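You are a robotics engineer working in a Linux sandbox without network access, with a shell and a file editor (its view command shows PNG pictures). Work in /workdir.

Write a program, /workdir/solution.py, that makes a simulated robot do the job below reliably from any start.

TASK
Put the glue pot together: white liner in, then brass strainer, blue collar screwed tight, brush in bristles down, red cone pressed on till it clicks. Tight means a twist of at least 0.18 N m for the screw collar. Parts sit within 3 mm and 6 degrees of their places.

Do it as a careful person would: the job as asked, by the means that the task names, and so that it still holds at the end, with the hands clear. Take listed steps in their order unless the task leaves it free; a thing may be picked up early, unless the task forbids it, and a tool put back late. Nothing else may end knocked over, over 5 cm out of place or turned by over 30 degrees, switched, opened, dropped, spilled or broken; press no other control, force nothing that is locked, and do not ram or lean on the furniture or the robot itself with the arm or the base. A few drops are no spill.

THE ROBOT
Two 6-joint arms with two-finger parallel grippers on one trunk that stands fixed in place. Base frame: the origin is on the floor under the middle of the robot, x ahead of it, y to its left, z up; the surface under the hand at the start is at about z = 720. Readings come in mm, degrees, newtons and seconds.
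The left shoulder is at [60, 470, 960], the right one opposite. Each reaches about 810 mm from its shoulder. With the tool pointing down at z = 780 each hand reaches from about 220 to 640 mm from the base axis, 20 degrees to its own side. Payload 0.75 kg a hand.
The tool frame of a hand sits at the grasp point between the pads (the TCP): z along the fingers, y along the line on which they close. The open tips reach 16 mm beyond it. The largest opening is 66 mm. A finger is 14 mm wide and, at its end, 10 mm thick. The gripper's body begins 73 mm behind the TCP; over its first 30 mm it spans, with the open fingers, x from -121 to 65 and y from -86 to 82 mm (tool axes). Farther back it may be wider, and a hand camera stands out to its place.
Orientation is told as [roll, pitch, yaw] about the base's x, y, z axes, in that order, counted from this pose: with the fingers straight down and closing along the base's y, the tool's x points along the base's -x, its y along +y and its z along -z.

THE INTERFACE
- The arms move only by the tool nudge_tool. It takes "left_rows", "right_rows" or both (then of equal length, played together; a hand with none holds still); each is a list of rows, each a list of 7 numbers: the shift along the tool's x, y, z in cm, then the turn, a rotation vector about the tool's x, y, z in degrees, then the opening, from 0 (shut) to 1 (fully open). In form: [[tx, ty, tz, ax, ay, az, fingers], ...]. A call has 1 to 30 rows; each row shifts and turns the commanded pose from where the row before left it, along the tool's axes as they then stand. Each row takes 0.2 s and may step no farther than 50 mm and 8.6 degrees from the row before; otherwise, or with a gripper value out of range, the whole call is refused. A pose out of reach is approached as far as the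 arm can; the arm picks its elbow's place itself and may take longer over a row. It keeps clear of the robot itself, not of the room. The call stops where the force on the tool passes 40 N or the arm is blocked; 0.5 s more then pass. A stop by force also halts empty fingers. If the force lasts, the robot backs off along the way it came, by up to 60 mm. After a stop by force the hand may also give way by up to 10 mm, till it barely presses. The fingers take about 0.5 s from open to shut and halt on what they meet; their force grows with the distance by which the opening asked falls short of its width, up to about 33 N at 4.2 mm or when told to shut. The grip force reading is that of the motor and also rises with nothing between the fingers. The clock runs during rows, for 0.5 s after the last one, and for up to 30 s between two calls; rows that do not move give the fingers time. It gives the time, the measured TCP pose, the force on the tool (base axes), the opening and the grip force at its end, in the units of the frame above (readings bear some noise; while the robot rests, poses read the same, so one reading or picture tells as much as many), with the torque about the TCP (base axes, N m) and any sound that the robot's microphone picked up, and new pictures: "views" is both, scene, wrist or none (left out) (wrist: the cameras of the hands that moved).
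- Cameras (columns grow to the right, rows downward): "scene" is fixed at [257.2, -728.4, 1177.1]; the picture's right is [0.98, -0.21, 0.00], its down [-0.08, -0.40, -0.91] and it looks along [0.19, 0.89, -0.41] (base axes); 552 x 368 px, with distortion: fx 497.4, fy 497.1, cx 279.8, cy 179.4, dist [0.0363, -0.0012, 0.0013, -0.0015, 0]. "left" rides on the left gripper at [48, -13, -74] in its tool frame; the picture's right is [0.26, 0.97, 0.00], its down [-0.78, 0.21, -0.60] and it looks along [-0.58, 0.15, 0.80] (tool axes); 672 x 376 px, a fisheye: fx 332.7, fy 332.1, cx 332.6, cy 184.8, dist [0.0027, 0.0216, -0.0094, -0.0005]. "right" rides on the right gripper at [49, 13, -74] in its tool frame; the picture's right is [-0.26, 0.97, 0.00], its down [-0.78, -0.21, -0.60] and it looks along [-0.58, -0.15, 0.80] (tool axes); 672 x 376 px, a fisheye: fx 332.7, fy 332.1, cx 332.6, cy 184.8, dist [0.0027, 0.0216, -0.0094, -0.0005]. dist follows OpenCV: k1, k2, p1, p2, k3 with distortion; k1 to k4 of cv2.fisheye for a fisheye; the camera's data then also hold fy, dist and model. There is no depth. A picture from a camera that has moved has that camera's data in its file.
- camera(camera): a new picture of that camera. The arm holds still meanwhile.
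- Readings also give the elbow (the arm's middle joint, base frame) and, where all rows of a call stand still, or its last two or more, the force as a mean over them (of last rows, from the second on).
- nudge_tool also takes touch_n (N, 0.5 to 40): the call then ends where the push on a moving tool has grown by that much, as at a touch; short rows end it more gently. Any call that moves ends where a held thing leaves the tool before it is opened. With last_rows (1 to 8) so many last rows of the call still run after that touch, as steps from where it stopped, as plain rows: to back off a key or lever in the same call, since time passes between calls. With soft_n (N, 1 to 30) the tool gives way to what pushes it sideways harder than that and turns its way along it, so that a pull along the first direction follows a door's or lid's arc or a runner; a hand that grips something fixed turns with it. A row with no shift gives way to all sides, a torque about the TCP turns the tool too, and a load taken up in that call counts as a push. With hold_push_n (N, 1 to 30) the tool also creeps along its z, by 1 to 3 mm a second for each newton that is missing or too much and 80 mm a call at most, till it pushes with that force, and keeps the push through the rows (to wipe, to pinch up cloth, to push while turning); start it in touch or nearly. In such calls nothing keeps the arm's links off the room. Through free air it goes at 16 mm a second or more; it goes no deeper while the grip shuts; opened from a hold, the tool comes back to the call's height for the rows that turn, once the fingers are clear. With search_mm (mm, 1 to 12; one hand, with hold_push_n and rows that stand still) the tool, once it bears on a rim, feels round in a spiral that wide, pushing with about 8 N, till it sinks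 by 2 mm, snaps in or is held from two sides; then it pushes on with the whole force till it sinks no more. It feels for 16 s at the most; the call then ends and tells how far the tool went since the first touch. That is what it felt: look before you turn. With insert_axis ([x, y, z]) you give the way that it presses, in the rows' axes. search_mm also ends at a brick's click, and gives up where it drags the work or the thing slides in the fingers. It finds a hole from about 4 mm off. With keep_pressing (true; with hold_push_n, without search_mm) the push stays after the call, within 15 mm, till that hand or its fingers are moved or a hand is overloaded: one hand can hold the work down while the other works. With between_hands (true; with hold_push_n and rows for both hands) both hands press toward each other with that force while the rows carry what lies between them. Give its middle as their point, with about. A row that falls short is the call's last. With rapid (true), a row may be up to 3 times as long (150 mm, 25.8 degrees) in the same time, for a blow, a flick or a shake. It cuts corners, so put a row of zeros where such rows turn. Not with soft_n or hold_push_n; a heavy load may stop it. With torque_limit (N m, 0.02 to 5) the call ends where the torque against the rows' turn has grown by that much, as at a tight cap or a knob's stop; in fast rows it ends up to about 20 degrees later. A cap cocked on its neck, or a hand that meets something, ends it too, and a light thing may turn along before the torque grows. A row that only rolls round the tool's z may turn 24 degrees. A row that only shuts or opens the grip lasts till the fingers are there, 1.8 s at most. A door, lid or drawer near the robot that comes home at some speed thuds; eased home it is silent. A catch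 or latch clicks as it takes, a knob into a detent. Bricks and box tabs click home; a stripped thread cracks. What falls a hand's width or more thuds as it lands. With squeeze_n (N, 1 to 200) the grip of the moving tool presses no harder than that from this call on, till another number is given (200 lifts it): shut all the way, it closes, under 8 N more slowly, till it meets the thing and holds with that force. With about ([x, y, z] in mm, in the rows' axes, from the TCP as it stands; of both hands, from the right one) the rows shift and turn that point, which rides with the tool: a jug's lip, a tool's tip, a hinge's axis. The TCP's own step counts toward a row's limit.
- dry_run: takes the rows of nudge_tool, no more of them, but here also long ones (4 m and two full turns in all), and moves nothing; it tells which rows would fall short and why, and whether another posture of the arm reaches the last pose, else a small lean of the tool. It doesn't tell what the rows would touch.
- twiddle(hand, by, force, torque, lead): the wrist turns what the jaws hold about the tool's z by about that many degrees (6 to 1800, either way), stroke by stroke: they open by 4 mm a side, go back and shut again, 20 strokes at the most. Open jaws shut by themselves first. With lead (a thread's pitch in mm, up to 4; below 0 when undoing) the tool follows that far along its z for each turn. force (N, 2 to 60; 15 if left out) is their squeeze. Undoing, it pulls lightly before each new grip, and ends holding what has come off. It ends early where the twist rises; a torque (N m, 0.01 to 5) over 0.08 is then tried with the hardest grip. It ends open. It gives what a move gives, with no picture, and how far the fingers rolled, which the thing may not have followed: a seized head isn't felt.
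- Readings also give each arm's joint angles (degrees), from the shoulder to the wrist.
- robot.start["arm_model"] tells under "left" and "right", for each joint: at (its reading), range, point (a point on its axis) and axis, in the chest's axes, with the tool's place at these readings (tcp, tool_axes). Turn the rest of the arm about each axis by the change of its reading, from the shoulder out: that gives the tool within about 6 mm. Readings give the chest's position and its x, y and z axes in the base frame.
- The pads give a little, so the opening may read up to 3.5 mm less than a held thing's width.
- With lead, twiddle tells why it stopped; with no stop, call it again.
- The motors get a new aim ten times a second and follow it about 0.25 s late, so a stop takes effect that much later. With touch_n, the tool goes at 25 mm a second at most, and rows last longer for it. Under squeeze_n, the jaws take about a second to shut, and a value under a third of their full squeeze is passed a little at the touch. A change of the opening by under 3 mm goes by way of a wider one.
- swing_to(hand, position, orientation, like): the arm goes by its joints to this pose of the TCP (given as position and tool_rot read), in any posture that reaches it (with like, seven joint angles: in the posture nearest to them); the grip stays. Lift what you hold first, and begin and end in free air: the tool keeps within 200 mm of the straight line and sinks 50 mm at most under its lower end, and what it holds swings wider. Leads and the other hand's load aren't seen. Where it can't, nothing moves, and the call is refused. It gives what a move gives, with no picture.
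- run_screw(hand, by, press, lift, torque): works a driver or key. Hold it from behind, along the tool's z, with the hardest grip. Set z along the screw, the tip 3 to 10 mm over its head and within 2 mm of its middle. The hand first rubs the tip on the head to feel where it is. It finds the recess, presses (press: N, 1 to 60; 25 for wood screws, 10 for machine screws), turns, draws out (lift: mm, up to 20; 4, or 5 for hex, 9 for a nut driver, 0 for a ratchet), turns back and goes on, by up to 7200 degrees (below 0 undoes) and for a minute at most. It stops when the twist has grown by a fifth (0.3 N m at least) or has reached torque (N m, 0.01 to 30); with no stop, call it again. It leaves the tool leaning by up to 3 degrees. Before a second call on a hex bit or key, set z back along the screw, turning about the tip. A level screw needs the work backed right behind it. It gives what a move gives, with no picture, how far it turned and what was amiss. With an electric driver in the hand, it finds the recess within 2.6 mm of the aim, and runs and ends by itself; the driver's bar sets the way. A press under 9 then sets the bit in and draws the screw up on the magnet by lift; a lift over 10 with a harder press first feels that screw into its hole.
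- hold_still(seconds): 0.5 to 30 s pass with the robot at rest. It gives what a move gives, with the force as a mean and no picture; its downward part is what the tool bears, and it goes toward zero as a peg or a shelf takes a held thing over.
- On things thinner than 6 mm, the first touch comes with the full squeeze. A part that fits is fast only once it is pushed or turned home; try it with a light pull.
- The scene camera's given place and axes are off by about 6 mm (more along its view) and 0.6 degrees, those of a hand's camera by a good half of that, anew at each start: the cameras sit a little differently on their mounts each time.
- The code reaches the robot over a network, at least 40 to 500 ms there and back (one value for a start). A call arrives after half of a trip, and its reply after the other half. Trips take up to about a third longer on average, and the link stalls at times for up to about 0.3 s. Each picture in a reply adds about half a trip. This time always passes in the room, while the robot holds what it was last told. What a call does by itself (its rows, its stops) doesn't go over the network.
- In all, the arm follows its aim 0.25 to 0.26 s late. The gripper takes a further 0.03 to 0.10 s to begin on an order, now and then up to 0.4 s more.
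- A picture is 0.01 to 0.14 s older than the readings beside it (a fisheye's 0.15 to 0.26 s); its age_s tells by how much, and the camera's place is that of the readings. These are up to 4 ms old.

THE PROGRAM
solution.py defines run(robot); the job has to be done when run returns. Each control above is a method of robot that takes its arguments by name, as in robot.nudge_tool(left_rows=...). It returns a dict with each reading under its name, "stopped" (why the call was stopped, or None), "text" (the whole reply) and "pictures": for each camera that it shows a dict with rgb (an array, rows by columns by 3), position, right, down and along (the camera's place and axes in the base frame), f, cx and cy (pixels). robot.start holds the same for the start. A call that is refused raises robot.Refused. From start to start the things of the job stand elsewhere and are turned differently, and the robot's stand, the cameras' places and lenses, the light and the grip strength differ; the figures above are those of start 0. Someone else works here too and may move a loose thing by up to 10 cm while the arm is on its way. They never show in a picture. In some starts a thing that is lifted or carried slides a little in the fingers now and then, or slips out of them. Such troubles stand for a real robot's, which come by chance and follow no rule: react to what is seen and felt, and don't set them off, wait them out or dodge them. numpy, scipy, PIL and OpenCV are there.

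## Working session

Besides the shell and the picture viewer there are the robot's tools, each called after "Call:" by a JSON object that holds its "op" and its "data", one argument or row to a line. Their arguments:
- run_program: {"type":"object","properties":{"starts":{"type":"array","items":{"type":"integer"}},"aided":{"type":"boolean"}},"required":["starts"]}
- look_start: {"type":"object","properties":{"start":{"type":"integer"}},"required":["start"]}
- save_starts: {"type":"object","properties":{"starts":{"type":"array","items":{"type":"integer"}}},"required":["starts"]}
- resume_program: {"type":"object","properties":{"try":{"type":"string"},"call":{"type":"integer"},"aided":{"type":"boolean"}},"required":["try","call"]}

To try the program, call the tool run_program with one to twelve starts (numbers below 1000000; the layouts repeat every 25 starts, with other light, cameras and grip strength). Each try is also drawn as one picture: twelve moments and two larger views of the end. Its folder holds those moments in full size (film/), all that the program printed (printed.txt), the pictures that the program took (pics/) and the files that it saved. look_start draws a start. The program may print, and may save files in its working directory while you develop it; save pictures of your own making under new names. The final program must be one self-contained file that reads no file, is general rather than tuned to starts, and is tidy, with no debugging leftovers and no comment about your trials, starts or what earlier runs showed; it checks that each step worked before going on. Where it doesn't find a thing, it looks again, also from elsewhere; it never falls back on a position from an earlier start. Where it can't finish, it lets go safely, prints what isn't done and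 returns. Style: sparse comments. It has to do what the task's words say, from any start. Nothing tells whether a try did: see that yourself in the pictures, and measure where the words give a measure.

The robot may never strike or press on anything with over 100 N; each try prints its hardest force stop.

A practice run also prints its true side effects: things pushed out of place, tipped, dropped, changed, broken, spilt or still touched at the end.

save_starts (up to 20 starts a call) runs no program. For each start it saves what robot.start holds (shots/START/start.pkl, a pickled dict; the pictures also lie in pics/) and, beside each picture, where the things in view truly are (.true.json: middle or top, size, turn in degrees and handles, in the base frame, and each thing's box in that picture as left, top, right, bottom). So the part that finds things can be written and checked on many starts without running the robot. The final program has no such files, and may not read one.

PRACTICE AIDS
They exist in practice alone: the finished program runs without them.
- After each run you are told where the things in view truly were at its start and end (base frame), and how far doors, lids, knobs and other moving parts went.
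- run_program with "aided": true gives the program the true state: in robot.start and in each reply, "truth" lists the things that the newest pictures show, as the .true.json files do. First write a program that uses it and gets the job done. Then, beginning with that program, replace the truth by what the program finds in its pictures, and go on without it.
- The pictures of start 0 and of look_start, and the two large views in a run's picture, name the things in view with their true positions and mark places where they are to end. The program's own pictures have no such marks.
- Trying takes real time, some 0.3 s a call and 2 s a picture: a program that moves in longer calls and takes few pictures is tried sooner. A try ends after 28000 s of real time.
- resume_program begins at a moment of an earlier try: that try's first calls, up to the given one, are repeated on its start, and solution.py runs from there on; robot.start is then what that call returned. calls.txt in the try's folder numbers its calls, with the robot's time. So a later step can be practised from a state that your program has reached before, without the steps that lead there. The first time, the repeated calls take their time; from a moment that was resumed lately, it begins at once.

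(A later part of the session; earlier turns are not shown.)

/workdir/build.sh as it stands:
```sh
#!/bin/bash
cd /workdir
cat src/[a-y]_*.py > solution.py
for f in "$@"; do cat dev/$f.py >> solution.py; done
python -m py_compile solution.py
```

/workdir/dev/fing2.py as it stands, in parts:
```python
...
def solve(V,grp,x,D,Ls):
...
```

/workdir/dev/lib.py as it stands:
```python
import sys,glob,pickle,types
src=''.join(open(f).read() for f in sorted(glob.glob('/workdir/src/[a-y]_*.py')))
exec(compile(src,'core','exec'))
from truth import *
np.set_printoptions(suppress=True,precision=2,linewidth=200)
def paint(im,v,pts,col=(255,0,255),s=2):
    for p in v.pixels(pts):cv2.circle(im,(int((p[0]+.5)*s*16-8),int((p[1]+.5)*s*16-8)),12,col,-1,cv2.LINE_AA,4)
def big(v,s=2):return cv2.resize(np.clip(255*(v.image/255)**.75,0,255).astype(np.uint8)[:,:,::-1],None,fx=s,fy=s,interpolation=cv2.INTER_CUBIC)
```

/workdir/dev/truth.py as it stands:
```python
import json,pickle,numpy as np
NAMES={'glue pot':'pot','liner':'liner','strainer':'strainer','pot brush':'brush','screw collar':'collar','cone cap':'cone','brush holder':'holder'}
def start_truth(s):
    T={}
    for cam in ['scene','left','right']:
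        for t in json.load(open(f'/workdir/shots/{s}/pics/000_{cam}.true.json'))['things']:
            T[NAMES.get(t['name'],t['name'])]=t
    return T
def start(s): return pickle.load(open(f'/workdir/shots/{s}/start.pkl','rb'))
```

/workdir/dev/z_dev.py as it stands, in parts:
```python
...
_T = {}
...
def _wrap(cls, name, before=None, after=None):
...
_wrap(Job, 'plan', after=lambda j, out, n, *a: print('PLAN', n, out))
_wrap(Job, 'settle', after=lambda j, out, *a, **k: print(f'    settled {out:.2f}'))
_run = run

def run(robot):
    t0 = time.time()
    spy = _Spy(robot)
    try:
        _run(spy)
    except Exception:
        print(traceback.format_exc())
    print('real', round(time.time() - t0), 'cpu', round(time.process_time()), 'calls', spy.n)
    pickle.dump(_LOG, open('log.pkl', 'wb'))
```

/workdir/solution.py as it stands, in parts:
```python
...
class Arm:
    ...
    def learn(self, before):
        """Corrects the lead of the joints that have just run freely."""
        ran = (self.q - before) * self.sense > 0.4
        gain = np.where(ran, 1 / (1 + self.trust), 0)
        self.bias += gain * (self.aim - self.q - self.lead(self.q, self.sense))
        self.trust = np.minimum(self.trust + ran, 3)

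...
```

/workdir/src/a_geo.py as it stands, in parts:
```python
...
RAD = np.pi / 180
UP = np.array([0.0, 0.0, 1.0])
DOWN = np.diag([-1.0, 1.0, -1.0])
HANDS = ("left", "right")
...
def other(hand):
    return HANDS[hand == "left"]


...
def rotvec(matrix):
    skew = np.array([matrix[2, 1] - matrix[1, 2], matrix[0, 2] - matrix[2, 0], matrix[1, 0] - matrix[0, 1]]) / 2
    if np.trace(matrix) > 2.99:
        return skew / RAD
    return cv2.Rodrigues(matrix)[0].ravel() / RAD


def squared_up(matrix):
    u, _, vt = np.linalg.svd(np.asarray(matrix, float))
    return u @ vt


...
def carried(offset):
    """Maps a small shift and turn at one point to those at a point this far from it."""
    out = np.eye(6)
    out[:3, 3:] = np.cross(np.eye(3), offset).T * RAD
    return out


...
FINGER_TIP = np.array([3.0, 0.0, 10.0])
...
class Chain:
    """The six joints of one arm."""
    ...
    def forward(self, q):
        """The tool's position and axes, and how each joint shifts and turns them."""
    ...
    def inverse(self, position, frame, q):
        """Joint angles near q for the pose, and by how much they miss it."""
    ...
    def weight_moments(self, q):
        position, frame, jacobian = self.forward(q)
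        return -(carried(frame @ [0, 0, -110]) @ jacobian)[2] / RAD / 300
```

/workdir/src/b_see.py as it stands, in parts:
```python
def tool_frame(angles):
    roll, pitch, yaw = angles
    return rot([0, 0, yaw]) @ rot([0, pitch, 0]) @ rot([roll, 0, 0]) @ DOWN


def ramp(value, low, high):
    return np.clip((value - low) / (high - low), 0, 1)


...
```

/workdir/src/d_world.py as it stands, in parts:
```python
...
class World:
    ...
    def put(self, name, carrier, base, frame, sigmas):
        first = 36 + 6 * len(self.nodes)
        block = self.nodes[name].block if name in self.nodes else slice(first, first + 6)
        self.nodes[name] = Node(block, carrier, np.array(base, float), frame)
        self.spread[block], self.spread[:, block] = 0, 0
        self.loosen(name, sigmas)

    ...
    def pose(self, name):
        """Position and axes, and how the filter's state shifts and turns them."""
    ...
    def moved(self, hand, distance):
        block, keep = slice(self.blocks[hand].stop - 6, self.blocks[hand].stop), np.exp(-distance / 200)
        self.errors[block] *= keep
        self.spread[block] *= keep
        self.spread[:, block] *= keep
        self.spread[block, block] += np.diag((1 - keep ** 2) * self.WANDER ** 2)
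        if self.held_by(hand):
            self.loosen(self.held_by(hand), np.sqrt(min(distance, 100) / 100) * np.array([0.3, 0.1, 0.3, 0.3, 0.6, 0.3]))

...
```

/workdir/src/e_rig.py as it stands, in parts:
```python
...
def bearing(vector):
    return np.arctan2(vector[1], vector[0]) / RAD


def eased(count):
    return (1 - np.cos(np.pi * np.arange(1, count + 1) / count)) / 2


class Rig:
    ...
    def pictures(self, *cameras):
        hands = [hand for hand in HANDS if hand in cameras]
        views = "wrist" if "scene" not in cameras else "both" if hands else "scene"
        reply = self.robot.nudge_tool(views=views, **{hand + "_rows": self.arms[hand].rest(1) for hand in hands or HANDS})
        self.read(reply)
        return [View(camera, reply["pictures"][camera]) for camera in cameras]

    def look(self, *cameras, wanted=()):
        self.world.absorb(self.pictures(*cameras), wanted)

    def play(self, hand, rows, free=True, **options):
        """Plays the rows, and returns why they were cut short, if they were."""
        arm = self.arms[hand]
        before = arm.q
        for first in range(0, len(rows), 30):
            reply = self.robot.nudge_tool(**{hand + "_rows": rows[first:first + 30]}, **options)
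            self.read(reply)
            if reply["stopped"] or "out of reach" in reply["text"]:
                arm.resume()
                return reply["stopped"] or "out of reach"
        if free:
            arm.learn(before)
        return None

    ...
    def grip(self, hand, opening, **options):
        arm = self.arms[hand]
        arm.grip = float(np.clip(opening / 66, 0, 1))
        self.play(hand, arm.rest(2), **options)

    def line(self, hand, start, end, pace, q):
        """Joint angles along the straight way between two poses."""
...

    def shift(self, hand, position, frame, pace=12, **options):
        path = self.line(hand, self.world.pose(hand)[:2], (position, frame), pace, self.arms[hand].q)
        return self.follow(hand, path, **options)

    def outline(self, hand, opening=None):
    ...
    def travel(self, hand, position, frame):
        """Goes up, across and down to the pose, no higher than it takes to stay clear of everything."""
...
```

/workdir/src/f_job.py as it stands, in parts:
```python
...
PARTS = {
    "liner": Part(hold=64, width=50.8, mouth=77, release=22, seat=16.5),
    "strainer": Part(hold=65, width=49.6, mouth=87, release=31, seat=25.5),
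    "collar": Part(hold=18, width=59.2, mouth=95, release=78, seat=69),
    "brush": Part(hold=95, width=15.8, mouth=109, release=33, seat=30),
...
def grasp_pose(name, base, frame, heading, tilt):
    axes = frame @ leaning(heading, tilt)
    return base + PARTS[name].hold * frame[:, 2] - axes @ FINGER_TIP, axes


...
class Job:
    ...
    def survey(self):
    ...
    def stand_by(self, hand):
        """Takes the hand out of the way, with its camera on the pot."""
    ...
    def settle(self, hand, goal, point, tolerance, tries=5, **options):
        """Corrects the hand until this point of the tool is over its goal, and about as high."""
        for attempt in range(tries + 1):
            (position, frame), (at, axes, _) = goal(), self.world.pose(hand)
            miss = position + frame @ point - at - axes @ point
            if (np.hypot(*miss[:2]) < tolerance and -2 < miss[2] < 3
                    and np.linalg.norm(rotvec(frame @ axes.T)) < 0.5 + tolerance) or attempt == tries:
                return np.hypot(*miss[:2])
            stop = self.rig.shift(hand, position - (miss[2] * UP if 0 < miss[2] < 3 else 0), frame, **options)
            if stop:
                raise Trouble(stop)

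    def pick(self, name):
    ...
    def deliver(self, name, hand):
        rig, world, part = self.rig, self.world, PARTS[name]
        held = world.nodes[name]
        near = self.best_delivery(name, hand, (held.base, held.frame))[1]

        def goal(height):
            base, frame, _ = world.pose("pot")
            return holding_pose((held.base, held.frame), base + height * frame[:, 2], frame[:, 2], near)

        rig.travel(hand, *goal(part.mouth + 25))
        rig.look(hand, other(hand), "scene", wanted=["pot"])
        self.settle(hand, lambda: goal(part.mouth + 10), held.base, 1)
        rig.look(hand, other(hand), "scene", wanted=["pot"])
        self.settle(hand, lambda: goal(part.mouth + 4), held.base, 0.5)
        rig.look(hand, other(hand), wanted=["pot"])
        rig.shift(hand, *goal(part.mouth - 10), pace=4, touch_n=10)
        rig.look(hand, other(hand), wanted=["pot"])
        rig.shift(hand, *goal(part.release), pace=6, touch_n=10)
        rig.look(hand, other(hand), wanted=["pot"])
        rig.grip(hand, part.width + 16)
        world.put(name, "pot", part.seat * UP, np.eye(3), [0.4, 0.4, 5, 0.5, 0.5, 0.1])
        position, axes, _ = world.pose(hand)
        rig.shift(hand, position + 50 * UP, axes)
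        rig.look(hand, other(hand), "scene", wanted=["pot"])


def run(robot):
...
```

```bash
cd /workdir/dev; cat > h5.py <<'E'
from lib import *
for run in('008_start0','008_start1'):
  L=pickle.load(open(f'../runs/{run}/log.pkl','rb'));st=L[0][2]
  for h in HANDS:
    C=Chain(st['arm_model'][h],np.array(st['chest position']));A=[];B=[];D=[]
    for m,kw,r in L:
        if h not in r['pictures']:continue
        c=r['pictures'][h];eye=np.array(c['position']);ax=squared_up(np.array([c['right'],c['down'],c['along']]).T)
        p=np.array(r[h+'_position']);R=tool_frame(r[h+'_tool_rot']);q=np.array(r[h+'_joint angles'])[Chain.USED];pj,Rj,_=C.forward(q)
        if not A:c0=R.T@ax
        A.append(np.r_[(eye-p)@R,rotvec(R.T@ax@c0.T)]);B.append(np.r_[(eye-pj)@Rj,rotvec(Rj.T@ax@c0.T)]);D.append(np.r_[(p-pj)@Rj,rotvec(Rj.T@R)])
    print(run,h,len(A));print(' cam-pose',np.mean(A,0),np.std(A,0));print(' cam-joint',np.mean(B,0),np.std(B,0));print(' pose-joint',np.mean(D,0),np.std(D,0))
print(c)
L=pickle.load(open('../runs/006_start0/log.pkl','rb'));st=start(0)
R=[e for e in L if e['tag']=='ramp']
for seg in (R[3:8]+R[28:36],R[12:24],R[39:44]+R[65:72],R[50:60]):
    lag=np.array([e['qc']-np.array(e['r']['right_joint angles'])[Chain.USED] for e in seg]);print(lag.mean(0),lag.std(0))
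E
python h5.py
```

```text
008_start0 left 32
 cam-pose [ 48.07 -12.33 -74.66   0.01  -0.06   0.01] [0.34 0.39 0.3  0.04 0.04 0.03]
 cam-joint [ 48.19 -12.39 -74.47   0.    -0.06   0.02] [0.29 0.37 0.33 0.04 0.06 0.05]
 pose-joint [ 0.12 -0.06  0.19 -0.    0.    0.01] [0.36 0.31 0.23 0.05 0.06 0.05]
008_start0 right 27
 cam-pose [ 48.62  12.28 -73.9    0.     0.08   0.04] [0.39 0.15 0.2  0.03 0.03 0.03]
 cam-joint [ 48.78  12.25 -73.91   0.01   0.05   0.06] [0.39 0.22 0.25 0.03 0.05 0.04]
 pose-joint [ 0.12 -0.05 -0.04  0.   -0.03  0.02] [0.23 0.28 0.21 0.04 0.06 0.05]
008_start1 left 32
 cam-pose [ 49.25 -12.87 -74.95   0.11   0.03  -0.01] [0.23 0.4  0.19 0.05 0.03 0.03]
 cam-joint [ 49.03 -12.98 -75.01   0.11   0.03   0.  ] [0.26 0.39 0.28 0.05 0.03 0.04]
 pose-joint [-0.22 -0.12 -0.06 -0.   -0.    0.01] [0.16 0.29 0.28 0.04 0.03 0.04]
008_start1 right 27
 cam-pose [ 47.9   12.7  -73.72  -0.04  -0.13   0.05] [0.17 0.38 0.17 0.03 0.06 0.04]
 cam-joint [ 48.08  12.67 -73.81  -0.05  -0.15   0.07] [0.2  0.35 0.26 0.05 0.07 0.04]
 pose-joint [ 0.16 -0.02 -0.11 -0.02 -0.02  0.02] [0.25 0.31 0.22 0.06 0.06 0.06]
{'position': array([308.2,  -6. , 934.2]), 'right': array([-0.72,  0.7 ,  0.03]), 'down': array([0.43, 0.41, 0.8 ]), 'along': array([ 0.55,  0.59, -0.6 ]), 'f': 332.7, 'cx': 332.6, 'cy': 184.8, 'fy': 332.1, 'dist': array([ 0.  ,  0.02, -0.01, -0.  ]), 'model': 'fisheye', 'age_s': 0.169}
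[ 0.13  0.74 -0.53  0.17  0.22  0.15] [0.09 0.11 0.16 0.13 0.18 0.19]
[-0.28 -1.34  0.31 -0.29 -0.2  -0.07] [0.1  0.19 0.24 0.14 0.18 0.21]
[ 0.18  0.49 -0.23  0.13  0.01  0.19] [0.06 0.16 0.4  0.14 0.3  0.18]
[-0.14 -2.45  1.3  -0.29 -0.88 -0.06] [0.07 0.19 0.34 0.1  0.27 0.19]
```

```bash
cd /workdir/dev; cat > h6.py <<'E'
from lib import *
L=pickle.load(open('../runs/006_start0/log.pkl','rb'));st=start(0)
C=Chain(st['arm_model']['right'],np.array(st['chest position']))
R=[e for e in L if e['tag']=='ramp']
def rpy(F):
    M=F@DOWN.T;return np.array([np.arctan2(M[2,1],M[2,2]),-np.arcsin(M[2,0]),np.arctan2(M[1,0],M[0,0])])/RAD
X=[];Y=[]
for seg in (R[3:8]+R[28:36],R[12:24],R[39:44]+R[65:72],R[50:60]):
    lag=np.array([e['qc']-e['q'] for e in seg]);m=lag.mean(0)
    for e in seg:
        p,F,_=C.forward(e['qc']);p2,F2,_=C.forward(e['q']+m)
        X.append(np.r_[p,rpy(F)]);Y.append(np.r_[p2-p,rpy(F2)-rpy(F)])
X=np.array(X);Y=np.array(Y)
for k in range(6):
    best=[]
    for per in np.arange(0.2,5,0.002):
        z=(Y[:,k]*np.exp(2j*np.pi*X[:,k]/per)).mean();best.append((abs(z)*2**.5/Y[:,k].std(),per))
    print(k,Y[:,k].std().round(2),[(round(a,2),round(b,3)) for a,b in sorted(best)[::-1][:4]])
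print(np.c_[X,Y][13:25])
E
python h6.py
```

```text
0 0.56 [(np.float64(0.44), np.float64(1.394)), (np.float64(0.44), np.float64(0.264)), (np.float64(0.43), np.float64(1.392)), (np.float64(0.42), np.float64(2.562))]
1 0.56 [(np.float64(0.42), np.float64(2.232)), (np.float64(0.42), np.float64(2.23)), (np.float64(0.41), np.float64(2.234)), (np.float64(0.41), np.float64(2.228))]
2 0.8 [(np.float64(0.5), np.float64(0.47)), (np.float64(0.48), np.float64(0.392)), (np.float64(0.47), np.float64(0.442)), (np.float64(0.46), np.float64(1.918))]
3 0.12 [(np.float64(0.42), np.float64(0.222)), (np.float64(0.4), np.float64(1.084)), (np.float64(0.4), np.float64(1.082)), (np.float64(0.4), np.float64(1.086))]
4 0.13 [(np.float64(0.48), np.float64(1.566)), (np.float64(0.48), np.float64(1.564)), (np.float64(0.48), np.float64(1.568)), (np.float64(0.48), np.float64(1.562))]
5 0.16 [(np.float64(0.34), np.float64(0.568)), (np.float64(0.34), np.float64(0.566)), (np.float64(0.34), np.float64(0.57)), (np.float64(0.34), np.float64(0.564))]
[[ 391.51 -187.12  895.29    2.14   -3.37   37.61    1.37    0.73   -0.3     0.14    0.05   -0.28]
 [ 394.47 -191.6   896.68    1.66   -3.9    37.84    0.76    1.08   -0.     -0.1     0.18    0.1 ]
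 [ 397.37 -196.11  898.07    1.18   -4.42   38.08    0.3     0.85    0.47    0.17    0.     -0.14]
 [ 400.2  -200.64  899.47    0.68   -4.93   38.33   -0.58   -0.04   -0.46   -0.05   -0.19    0.12]
 [ 402.96 -205.18  900.88    0.18   -5.42   38.58    0.12   -0.32   -1.27    0.04    0.22   -0.03]
 [ 405.65 -209.75  902.3    -0.34   -5.91   38.85   -0.64    0.01   -0.11   -0.05   -0.09   -0.19]
 [ 408.28 -214.34  903.72   -0.86   -6.39   39.12   -0.13   -0.54    0.26    0.05    0.09   -0.06]
 [ 410.84 -218.94  905.15   -1.4    -6.86   39.4     0.17    0.04   -0.27   -0.23   -0.04   -0.13]
 [ 413.32 -223.56  906.58   -1.94   -7.31   39.69   -1.19   -0.28    1.15    0.09   -0.08    0.18]
 [ 415.74 -228.19  908.02   -2.49   -7.75   39.99   -0.95    0.13    0.21   -0.07   -0.03    0.09]
 [ 418.09 -232.83  909.46   -3.05   -8.19   40.3     0.24   -1.26    0.16    0.06    0.01    0.19]
 [ 420.37 -237.49  910.91   -3.62   -8.61   40.62    0.21   -0.32    0.01   -0.08   -0.06    0.18]]
```

```bash
cd /workdir; cat > dev/z_ramp.py <<'E'


import pickle
def run(robot):
    out=[]
    def go(rows,tag):
        r=robot.nudge_tool(right_rows=[[*map(float,row),1.0] for row in rows]);out.append((tag,rows,r['right_position'],r['right_tool_rot'],r['right_joint angles']))
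    go([[0,0,0,0,0,5]]*6,'turn')
    for k,(pre,step) in enumerate([(1.5,.03),(1.5,.03),(2.5,.03),(2,.08),(2,.08),(2,.08)]):
        e=np.eye(6)[k]
        go([e*pre]*1,'pre')
        for i in range(30):go([e*step],f'ax{k}')
    pickle.dump(out,open('ramp.pkl','wb'))
E
./build.sh z_ramp
```

```text
(no output)
```

Call:
{"op": "run_program", "data": {
  "starts": [0],
  "aided": true
}}

```text
start 0: the program ran to its end; ended at 162 s after 187 calls; force stops 0; side effects: none; picture: runs/009_start0/film.png
truly, at the start (base frame, mm): glue pot middle [457.0, -91.0, 759.0], turned -86.0 degrees; liner middle [526.0, 185.0, 755.0], turned -6.0 degrees; strainer middle [539.0, 60.0, 755.0], turned -27.0 degrees; pot brush middle [414.0, 47.0, 777.0], turned 87.0 degrees; screw collar middle [444.0, -239.0, 740.0], turned 71.0 degrees; cone cap middle [533.0, -221.0, 748.0], turned 46.0 degrees; brush holder middle [592.0, -60.0, 749.0], turned -90.0 degrees; gluer switch middle [682.0, 205.0, 831.0], turned to -45.0 degrees (shut -45.0, open 45.0); belt switch middle [682.0, 262.0, 831.0], turned to -45.0 degrees (shut -45.0, open 45.0); belt speed dial middle [682.0, 319.0, 831.0], turned to -45.0 degrees (shut -45.0, open 45.0)
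truly, at the end (base frame, mm): glue pot middle [457.0, -91.0, 759.0], turned -86.0 degrees; liner middle [526.0, 185.0, 755.0], turned -6.0 degrees; strainer middle [539.0, 60.0, 755.0], turned -27.0 degrees; pot brush middle [414.0, 47.0, 777.0], turned 87.0 degrees; screw collar middle [444.0, -239.0, 740.0], turned 71.0 degrees; cone cap middle [533.0, -221.0, 748.0], turned 46.0 degrees; brush holder middle [592.0, -60.0, 749.0], turned -90.0 degrees; gluer switch middle [682.0, 205.0, 831.0], turned to -45.0 degrees (shut -45.0, open 45.0); belt switch middle [682.0, 262.0, 831.0], turned to -45.0 degrees (shut -45.0, open 45.0); belt speed dial middle [682.0, 319.0, 831.0], turned to -45.0 degrees (shut -45.0, open 45.0)
truly, parts that move: gluer switch turns from -45 (shut) to 45 (open) degrees: -45 at the start, -45 to -45 on the way, -45 at the end; belt switch turns from -45 (shut) to 45 (open) degrees: -45 at the start, -45 to -45 on the way, -45 at the end; belt speed dial turns from -45 (shut) to 45 (open) degrees: -45 at the start, -45 to -45 on the way, -45 at the end
```

```bash
cd /workdir/dev; cat > h7.py <<'E'
from lib import *
O=pickle.load(open(sorted(glob.glob('../runs/*/ramp.pkl'))[-1],'rb'))
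for k in range(6):
    A=np.array([np.r_[o[2],o[3]] for o in O if o[0]==f'ax{k}']);print('axis',k,A[0])
    for row in (A-A[0]).T:print(' '.join(f'{v:4.1f}' for v in row))
E
python h7.py
```

```text
axis 0 [ 353.3 -197.6 1016.8   -1.3    0.5  -29.8]
 0.0 -0.5 -0.8 -1.2 -1.6 -1.7 -1.8 -1.9 -2.5 -2.6 -2.7 -3.4 -3.4 -3.5 -4.1 -4.4 -5.0 -5.1 -5.4 -5.5 -5.8 -6.0 -6.2 -6.6 -6.7 -7.3 -7.4 -7.5 -7.5 -7.6
 0.0  0.8  1.1  1.4  1.7  1.5  1.4  1.4  1.9  1.9  1.9  2.7  2.7  2.7  3.1  3.4  3.1  3.1  3.3  3.3  3.5  3.7  3.7  3.5  3.5  4.2  4.2  4.3  4.3  4.4
 0.0  0.3  0.4  0.5  0.5  0.5  0.5  0.5  0.4  0.4  0.4  0.6  0.7  0.8  0.9  0.9 -0.1  0.0  0.0  0.1 -0.1  0.0  0.0  0.4  0.4  0.2  0.3  0.4  0.5  0.7
 0.0  0.0  0.0  0.0  0.0  0.0  0.0  0.0  0.0  0.0  0.0  0.0  0.0  0.0  0.1  0.1 -0.1 -0.1 -0.1 -0.1  0.0  0.0  0.0  0.0  0.0  0.0  0.0  0.0  0.0  0.0
 0.0  0.0  0.0  0.0  0.0  0.0  0.0  0.0  0.0  0.0  0.0  0.0  0.0  0.0  0.0  0.0  0.0  0.0  0.0  0.0  0.0  0.0  0.0  0.0  0.0  0.0  0.0  0.0  0.0  0.0
 0.0  0.0  0.0  0.0  0.0  0.0  0.0  0.0  0.0  0.0  0.0  0.0  0.0  0.0  0.0  0.0  0.0  0.0  0.0  0.0  0.0  0.0  0.0  0.0  0.0  0.0  0.0  0.0  0.0  0.0
axis 1 [ 350.8 -182.4 1025.4   -0.2    0.1  -29.8]
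 0.0  0.3  0.5  1.0  1.0  0.7  0.6  0.4  0.4  0.5  1.2  1.1  1.2  1.4  1.5  2.2  2.3  2.3  2.4  2.6  2.7  3.0  3.1  3.5  3.6  3.7  3.8  4.2  4.6  4.3
 0.0  0.4  0.5  1.0  1.5  2.0  2.1  2.5  2.6  2.8  3.4  3.5  3.6  4.2  4.3  4.6  4.7  4.8  4.9  5.2  5.3  5.7  6.1  6.5  6.6  6.8  7.0  7.5  7.9  8.5
 0.0  0.5  0.6  0.1  0.3  0.1  0.1 -0.1  0.1  0.2 -0.1  0.1  0.3 -0.5 -0.4  0.0  0.2  0.2  0.3 -0.3 -0.2  0.1  0.0  0.4  0.1  0.3  0.5  0.9  0.5  0.7
 0.0  0.1  0.1  0.1  0.1  0.1  0.1  0.1  0.1  0.1  0.1  0.0  0.1  0.0  0.0  0.0  0.0  0.1  0.1  0.0  0.0  0.0  0.0  0.0  0.0  0.0  0.0  0.1  0.0  0.0
 0.0  0.0  0.0  0.0  0.0  0.0  0.0  0.0  0.0  0.0  0.0  0.0  0.0  0.1  0.0  0.0  0.0  0.0  0.0  0.1  0.1  0.0  0.0  0.0  0.1  0.1  0.0  0.0  0.0  0.0
 0.0  0.0  0.0  0.1  0.1  0.0  0.0  0.0  0.0  0.0  0.1  0.1  0.1  0.1  0.1  0.1  0.1  0.1  0.1  0.1  0.1  0.1  0.1  0.1  0.1  0.1  0.1  0.1  0.1  0.0
axis 2 [ 357.5 -171.7 1004.2    0.2    0.   -29.8]
 0.0 -0.4 -0.5 -0.6 -0.7 -0.9 -1.1 -1.1 -1.3 -1.4 -1.2 -1.2 -1.1 -0.7 -0.8 -0.8 -1.1 -1.2 -1.3 -1.3 -1.2 -1.7 -1.8 -1.5 -1.5 -1.4 -1.5 -1.6 -1.8 -1.8
 0.0 -0.4 -0.4 -0.3 -0.3 -0.4 -0.5 -0.5 -0.5 -0.5 -0.3 -0.3 -0.5 -0.1 -0.1 -0.1 -0.3 -0.4 -0.4 -0.5 -0.4 -0.6 -0.7 -0.8 -0.8 -0.9 -1.0 -1.0 -1.0 -0.9
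 0.0 -1.2 -1.5 -1.6 -1.8 -3.1 -3.4 -3.6 -3.8 -3.9 -4.1 -4.3 -4.7 -4.9 -5.2 -5.2 -6.2 -6.5 -7.0 -7.5 -7.8 -8.4 -8.6 -9.6 -9.8 -10.7 -11.0 -11.2 -11.1 -11.3
 0.0  0.0  0.0 -0.1 -0.1 -0.2 -0.2 -0.2 -0.2 -0.3 -0.2 -0.2 -0.2 -0.1 -0.1 -0.1 -0.2 -0.2 -0.2 -0.3 -0.2 -0.3 -0.3 -0.3 -0.3 -0.3 -0.3 -0.3 -0.4 -0.4
 0.0  0.0  0.1  0.1  0.1  0.1  0.1  0.1  0.1  0.1  0.1  0.1  0.1  0.1  0.1  0.1  0.1  0.1  0.1  0.1  0.1  0.1  0.1  0.1  0.1  0.1  0.1  0.1  0.1  0.1
 0.0  0.0  0.0  0.0  0.0  0.0  0.0  0.0  0.0  0.0  0.0  0.0  0.0  0.0  0.0  0.0  0.0  0.0  0.1  0.0  0.0  0.0  0.0  0.0  0.0  0.0  0.0  0.0  0.0  0.0
axis 3 [ 354.6 -174.5  991.6   -2.     0.   -29.9]
 0.0  0.1  0.4  0.8  0.9  1.0  1.1  0.9  0.9  1.0  1.0  0.4  0.5  0.5  0.5  0.8  1.0  1.0  0.8  0.9  1.0  1.1  1.1  1.1  1.1  1.2  0.7  0.8  0.8  0.8
 0.0  0.2  0.3  0.8  1.0  1.1  1.2  1.4  1.4  1.5  1.6  1.1  1.3  1.5  1.5  1.7  1.7  1.8  1.6  1.7  1.8  1.9  1.9  1.9  1.9  2.0  0.9  1.0  1.1  1.2
 0.0  0.2  0.4 -0.3 -0.2  0.0  0.1  0.2  0.2  0.3  0.3 -0.6 -0.3 -0.2 -0.1 -0.1  0.0  0.0 -0.4 -0.2 -0.1  0.0  0.0  0.0  0.1  0.1  0.2  0.3  0.4  0.4
 0.0  0.0  0.0 -0.7 -0.7 -0.7 -0.7 -0.7 -0.7 -0.7 -0.6 -1.2 -1.2 -1.2 -1.2 -1.2 -1.2 -1.2 -1.9 -1.9 -1.9 -1.9 -1.9 -1.9 -1.9 -1.9 -2.3 -2.3 -2.3 -2.3
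 0.0  0.0  0.0  0.2  0.2  0.2  0.1  0.1  0.1  0.1  0.1  0.0  0.0  0.0  0.0  0.0 -0.1 -0.1  0.1  0.1  0.1  0.1  0.1  0.1  0.1  0.1 -0.1 -0.1 -0.1 -0.1
 0.0  0.1  0.1  0.1  0.1  0.1  0.1  0.1  0.1  0.1  0.1  0.0  0.0  0.0  0.0  0.0  0.0  0.0  0.0  0.0  0.0  0.0  0.0  0.0  0.0  0.0  0.0  0.0  0.0  0.0
axis 4 [ 353.7 -172.7  991.7   -4.6    1.7  -29.9]
 0.0  1.0  1.3  1.4  1.5  0.3  0.4  0.6  0.5  0.2  0.4  0.5  0.6  0.7  1.0  1.0  1.1  1.1  0.6  0.6  0.9  1.2  1.4  1.9  2.0  2.0  2.0  2.1  2.2  2.2
 0.0 -0.6 -0.7 -0.6 -0.5 -1.0 -0.9 -0.8 -0.5 -0.3 -0.2 -0.2 -0.1  0.0 -0.1  0.1  0.2  0.2  0.5  0.6  0.4  0.2 -0.2 -0.6 -0.6 -0.6 -0.6 -0.6 -0.5 -0.4
 0.0 -0.5 -0.4 -0.3 -0.2  0.2  0.3  0.5  0.6  0.5  0.6  0.7  0.8  0.8  0.8  0.9  1.0  0.9 -0.5 -0.6 -0.5 -0.5 -0.4 -0.1 -0.1 -0.2 -0.2 -0.2 -0.2 -0.2
 0.0  0.0  0.1  0.1  0.1 -0.3 -0.2 -0.2 -0.1  0.0  0.0  0.0  0.0  0.0  0.0  0.2  0.2  0.2 -0.1 -0.1 -0.1 -0.1 -0.1  0.0  0.0  0.0  0.0  0.0  0.0  0.0
 0.0  0.3  0.4  0.4  0.4  0.7  0.7  0.7  1.1  1.2  1.2  1.1  1.1  1.1  1.1  1.6  1.6  1.6  1.8  1.8  1.8  1.8  1.9  2.2  2.3  2.3  2.3  2.3  2.3  2.3
 0.0 -0.2 -0.3 -0.3 -0.3 -0.3 -0.3 -0.3 -0.3 -0.3 -0.3 -0.3 -0.3 -0.3 -0.3 -0.3 -0.3 -0.3 -0.3 -0.3 -0.3 -0.3 -0.3 -0.3 -0.3 -0.3 -0.3 -0.3 -0.3 -0.3
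axis 5 [ 354.6 -172.9  991.7   -4.9    4.2  -32. ]
 0.0  0.0  0.1  0.2  0.3  0.1  0.3  0.7  0.7  0.8  0.8  0.8  0.8  0.8  0.8  0.8  0.9  0.9  0.9  1.0  1.0  1.1  1.1  1.1  1.2  1.2  1.3  1.3  1.3  1.3
 0.0  0.1  0.2  0.2  0.4  0.2  0.9  0.8  0.8  0.8  0.7  0.7  0.7  0.7  0.8  0.7  0.8  0.7  0.8  0.8  0.8  0.8  0.9  0.9  0.9  1.0  1.0  1.0  1.1  1.1
 0.0  0.0  0.1  0.2  0.2  0.5  0.4  0.4  0.3  0.2  0.2  0.1  0.0  0.0  0.0  0.0  0.0  0.0  0.0  0.0 -0.1 -0.1 -0.1 -0.1 -0.1  0.0  0.0  0.0  0.0  0.0
 0.0  0.0  0.0  0.0  0.0  0.0  0.1  0.1  0.1  0.1  0.1  0.1  0.1  0.0  0.0  0.0  0.0  0.0  0.0  0.0  0.0  0.0  0.0 -0.1 -0.1 -0.1 -0.1 -0.1 -0.1 -0.1
 0.0  0.0  0.0  0.0  0.0  0.0  0.0  0.0  0.0  0.0  0.0  0.0  0.0  0.0  0.0  0.0  0.0  0.0 -0.1 -0.1 -0.1 -0.1 -0.1 -0.1 -0.1 -0.1 -0.1 -0.1 -0.1 -0.2
 0.0  0.0  0.0 -0.5 -0.5 -0.5 -0.6 -0.6 -0.6 -0.9 -0.9 -1.0 -1.0 -1.3 -1.4 -1.4 -1.4 -1.4 -1.8 -1.8 -1.8 -1.8 -1.8 -2.1 -2.2 -2.2 -2.2 -2.2 -2.2 -2.7
```

```bash
cd /workdir/dev; cat > h8.py <<'E'
from lib import *
from scipy.spatial.transform import Rotation as Rot
L=pickle.load(open('../runs/006_start0/log.pkl','rb'));st=start(0)
C=Chain(st['arm_model']['right'],np.array(st['chest position']))
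R=[e for e in L if e['tag']=='ramp']
A=[];B=[]
for seg in (R[3:8]+R[28:36],R[12:24],R[39:44]+R[65:72],R[50:60]):
    lag=np.array([e['qc']-e['q'] for e in seg]);m=lag.mean(0)
    for e in seg:A.append(C.forward(e['qc'])[1]);B.append(C.forward(e['q']+m)[1])
def quat(F):
    q=Rot.from_matrix(F).as_quat();return q*np.sign(q[1])*2/RAD
reps={'rv':lambda F:rotvec(F@DOWN.T),'rvT':lambda F:rotvec(DOWN.T@F),'quat':quat}
for o in('xyz','XYZ','zxy','yxz','zyx','ZXY'):reps[o]=lambda F,o=o:Rot.from_matrix(F@DOWN.T).as_euler(o,degrees=True)
for k in range(3):reps[f'col{k}']=lambda F,k=k:F[:,k]/RAD
for name,f in reps.items():
    X=np.array([f(F) for F in A]);Y=np.array([f(F) for F in B])-X;out=[]
    for k in range(X.shape[1]):
        per=1/np.arange(0.8,5,0.002);z=np.abs((Y[:,k]*np.exp(2j*np.pi*X[:,k]/per[:,None])).mean(1))*2**.5/Y[:,k].std()
        out.append(f'{z.max():.2f}@{per[z.argmax()]:.3f}')
    print(name,out)
E
python h8.py
```

```text
rv ['0.58@0.241', '0.39@0.500', '0.40@0.544']
rvT ['0.58@0.241', '0.39@0.500', '0.40@0.544']
quat ['0.38@0.511', '0.29@0.726', '0.58@0.237', '0.39@0.491']
xyz ['0.42@0.222', '0.47@0.363', '0.34@0.568']
XYZ ['0.29@0.810', '0.44@0.218', '0.48@0.600']
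zxy ['0.32@0.274', '0.30@0.826', '0.44@0.219']
yxz ['0.48@0.363', '0.43@0.221', '0.39@0.244']
zyx ['0.48@0.600', '0.44@0.218', '0.29@0.810']
ZXY ['0.39@0.244', '0.43@0.221', '0.48@0.363']
col0 ['0.42@0.356', '0.32@0.218', '0.47@0.362']
col1 ['0.28@0.259', '0.33@0.200', '0.43@0.221']
col2 ['0.45@0.218', '0.30@0.825', '0.28@0.259']
```

```bash
cd /workdir; cat > src/c_arm.py <<'E'
class Arm:
    """One arm's readings and its command, which has to lead the joints by their friction."""
    SLACK = np.array([0.16, 0.0, 0.45, 0.17, 0.22, 0.15])
    STILL = np.array([0.02, 0.05, 0.05, 0.08, 0.06, 0.3])
    TURNING_BACK = np.array([1.0, 25.0, 3.0, 2.0, 2.0, 1.0])

    def __init__(self, hand, start):
        self.hand = hand
        self.chain = Chain(start["arm_model"][hand], np.array(start["chest position"]))
        self.read(start)
        self.grip, self.sense = 1.0, np.zeros(6)
        self.resume()

    def read(self, reply):
        self.position = np.array(reply[self.hand + "_position"], float)
        self.frame = tool_frame(reply[self.hand + "_tool_rot"])
        self.force = np.array(reply.get(self.hand + "_mean force", reply[self.hand + "_wrist_force"]), float)
        self.opening = float(reply[self.hand + "_opening"])
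        rough = np.array(reply[self.hand + "_joint angles"], float)[Chain.USED]
        self.q = self.chain.inverse(self.position, self.frame, rough)[0]

    def lead(self, q, sense):
        lead = self.SLACK * sense
        lead[1] = 0.68 * abs(self.chain.weight_moments(q)[1]) * (sense[1] - 1)
        return lead

    def resume(self):
        """After a stop the command is only known to lie near the arm."""
        self.aim = self.q + self.lead(self.q, self.sense)

    def thrifty(self, step, lever):
        """Nearly the same small step for a point of the tool, but with fewer joints turning back."""
        jacobian = carried(lever) @ self.chain.forward(self.q)[2] / np.array([[0.3, 0.3, 1.5, 0.35, 0.35, 2]]).T
        options = []
        for used in np.array(list(product((0, 1), repeat=6))):
            part = jacobian * used
            trial = np.linalg.solve(part.T @ part + 0.5 * np.eye(6), part.T @ jacobian @ step + 0.5 * used * step)
            cost = np.sum((jacobian @ (trial - step)) ** 2) + used @ (0.3 + self.TURNING_BACK * (trial * self.sense < 0))
            options.append((cost, trial))
        return min(options, key=lambda option: option[0])[1]

    def follow(self, path):
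        """Rows that bring the joints along the path."""
        rows, last, rest = [], self.q, self.aim - self.q - self.lead(self.q, self.sense)
        for q in path:
            moving = np.abs(q - last) > self.STILL
            sense = np.where(moving, np.sign(q - last), self.sense)
            if not rows and (sense != self.sense).any():
                rows += self.rows_to(last + self.lead(last, sense) + rest)
            self.sense, last = sense, np.where(moving, q, last)
            if moving.any():
                rows += self.rows_to(last + self.lead(last, sense) + rest)
        return rows

    def rows_to(self, aim):
        position, frame, _ = self.chain.forward(self.aim)
        end, turn, _ = self.chain.forward(aim)
        count = 1 + int(max(np.linalg.norm(end - position) / 40, np.linalg.norm(rotvec(frame.T @ turn)) / 7.5))
        rows = []
        for q in np.linspace(self.aim, aim, count + 1)[1:]:
            end, turn, _ = self.chain.forward(q)
            rows.append([*map(float, np.r_[(end - position) @ frame / 10, rotvec(frame.T @ turn)]), self.grip])
            position, frame = end, turn
        self.aim = aim
        return rows

    def rest(self, count):
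        return [[0.0] * 6 + [self.grip]] * count


E
python - <<'E'
s=open('src/e_rig.py').read()
s=s.replace("def play(self, hand, rows, free=True, **options):","def play(self, hand, rows, **options):")
s=s.replace('''        arm = self.arms[hand]
        before = arm.q
''','')
s=s.replace('''                arm.resume()
''','''                self.arms[hand].resume()
''')
s=s.replace('''        if free:
            arm.learn(before)
''','')
s=s.replace('''    def shift(self, hand, position, frame, pace=12, **options):
        path = self.line(hand, self.world.pose(hand)[:2], (position, frame), pace, self.arms[hand].q)
        return self.follow(hand, path, **options)
''','''    def shift(self, hand, position, frame, point=FINGER_TIP, pace=12, **options):
        """Goes straight to the pose; a short way is made exact for this point of the tool."""
        arm, start = self.arms[hand], self.world.pose(hand)[:2]
        path = self.line(hand, start, (position, frame), pace, arm.q)
        if np.linalg.norm(position - start[0]) < 35:
            path = arm.q + eased(len(path))[:, None] * arm.thrifty(path[-1] - arm.q, frame @ point)
        return self.follow(hand, path, **options)
''')
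open('src/e_rig.py','w').write(s)
s=open('src/d_world.py').read()
s=s.replace("np.exp(-distance / 200)","np.exp(-distance / 200 - 0.04 * min(distance, 1))")
open('src/d_world.py','w').write(s)
s=open('src/f_job.py').read()
s=s.replace('release=22, seat=16.5','release=57, seat=16.8').replace('release=31, seat=25.5','release=67, seat=26.2')
s=s.replace('''            if (np.hypot(*miss[:2]) < tolerance and -2 < miss[2] < 3
                    and np.linalg.norm(rotvec(frame @ axes.T)) < 0.5 + tolerance) or attempt == tries:
                return np.hypot(*miss[:2])
            stop = self.rig.shift(hand, position - (miss[2] * UP if 0 < miss[2] < 3 else 0), frame, **options)
''','''            lean = np.hypot(*rotvec(frame @ axes.T)[:2])
            if attempt == tries or (np.hypot(*miss[:2]) < tolerance and -2 < miss[2] < 3 and lean < tolerance):
                return np.hypot(*miss[:2])
            stop = self.rig.shift(hand, position - np.clip(miss[2], 0, 3) * UP, frame, point, **options)
''')
a=s.index("        rig.travel(hand, *goal(part.mouth + 25))");b=s.index("def run(robot)")
s=s[:a]+'''        rig.travel(hand, *goal(part.mouth + 25))
        rig.look(hand, other(hand), wanted=["pot"])
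        self.settle(hand, lambda: goal(part.mouth + 12), held.base, 1.5)
        self.settle(hand, lambda: goal(part.mouth + 5), held.base, 0.7)
        rig.look(hand, other(hand), wanted=["pot"])
        self.settle(hand, lambda: goal(part.mouth + 4), held.base, 0.7)
        rig.shift(hand, *goal(part.mouth - 8), held.base, pace=4, touch_n=10)
        self.settle(hand, lambda: goal(part.release), held.base, 2, 1, pace=5, touch_n=10)
        rig.look(other(hand), wanted=["pot"])
        rig.grip(hand, part.width + 16)
        world.put(name, "pot", part.seat * UP, np.eye(3), [0.4, 0.4, 1 if name != "collar" else 3, 0.5, 0.5, 0.1])
        position, axes, _ = world.pose(hand)
        rig.shift(hand, position + 30 * UP, axes)
        rig.look(other(hand), "scene", wanted=["pot"])


'''+s[b:]
s=s.replace('mouth=95, release=78, seat=69','mouth=96, release=78, seat=75.4')
open('src/f_job.py','w').write(s)

s=open('dev/z_dev.py').read()
s=s.replace("_T = {}\n","""_T = {}
_OUT = open('debug.txt', 'w')
_print = print


def print(*a):
    _print(*a, file=_OUT, flush=True)
    if not str(a[0]).startswith(('#', '  ', 'cam ', 'PLAN')): _print(*a)


class _P(pickle.Pickler):
    def persistent_id(s, o):
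        if isinstance(o, type) and globals().get(o.__name__) is o: return o.__name__
        if isinstance(o, _Spy): return 'ROBOT'


def _save(job):
    start, job.start = job.start, None
    _P(open(f'state{len(_LOG) - 1}.pkl', 'wb')).dump(job)
    job.start = start
    print('  STATE', len(_LOG) - 1)


def _load(path, robot):
    class U(pickle.Unpickler):
        def persistent_load(s, k): return robot if k == 'ROBOT' else globals()[k]
    return U(open(path, 'rb')).load()
""")
s=s.replace("_run = run","_wrap(Job, 'deliver', after=lambda j, *a, **k: _save(j))\n_run = run")
s=s.replace("print(f'    settled {out:.2f}')","print(f'    settled {out:.2f}')")
s=s.replace("        _run(spy)","        globals().get('_experiment', _run)(spy)")
open('dev/z_dev.py','w').write(s)
E
cat > dev/z_x1.py <<'E'


def _truth(rig, *cams):
    rig.pictures(*cams)
    print('  truth', [(n, t['centre'], t['yaw'], t['tilt']) for n, (k, t) in _T.items() if n in ('pot', 'collar', 'cone', 'brush') and k == len(_LOG) - 1])


def _experiment(robot):
    job = Job(robot); rig, world = job.rig, job.world
    job.survey()
    for name in ("liner", "strainer", "collar"):
        job.deliver(name, job.pick(name))
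    pot = world.pose('pot')[0]
    hand = 'left' if pot[1] > 0 else 'right'
    job.stand_by(other(hand))
    heading = bearing(pot - rig.arms[hand].chain.shoulder)
    goal = lambda h: grasp_pose('collar', world.pose('collar')[0] + h * UP, np.eye(3), heading, 0)
    rig.arms[hand].grip = 1
    rig.travel(hand, *goal(45)); rig.look(hand, other(hand))
    job.settle(hand, lambda: goal(25), FINGER_TIP, 1); job.settle(hand, lambda: goal(0), FINGER_TIP, 0.8)
    rig.look(hand); _save(job)
    for i in range(6):
        r = robot.twiddle(hand=hand, by=180, force=25, torque=0.22, lead=2); rig.read(r)
        _truth(rig, other(hand))
E
./build.sh z_dev z_x1
```

```text
(no output)
```

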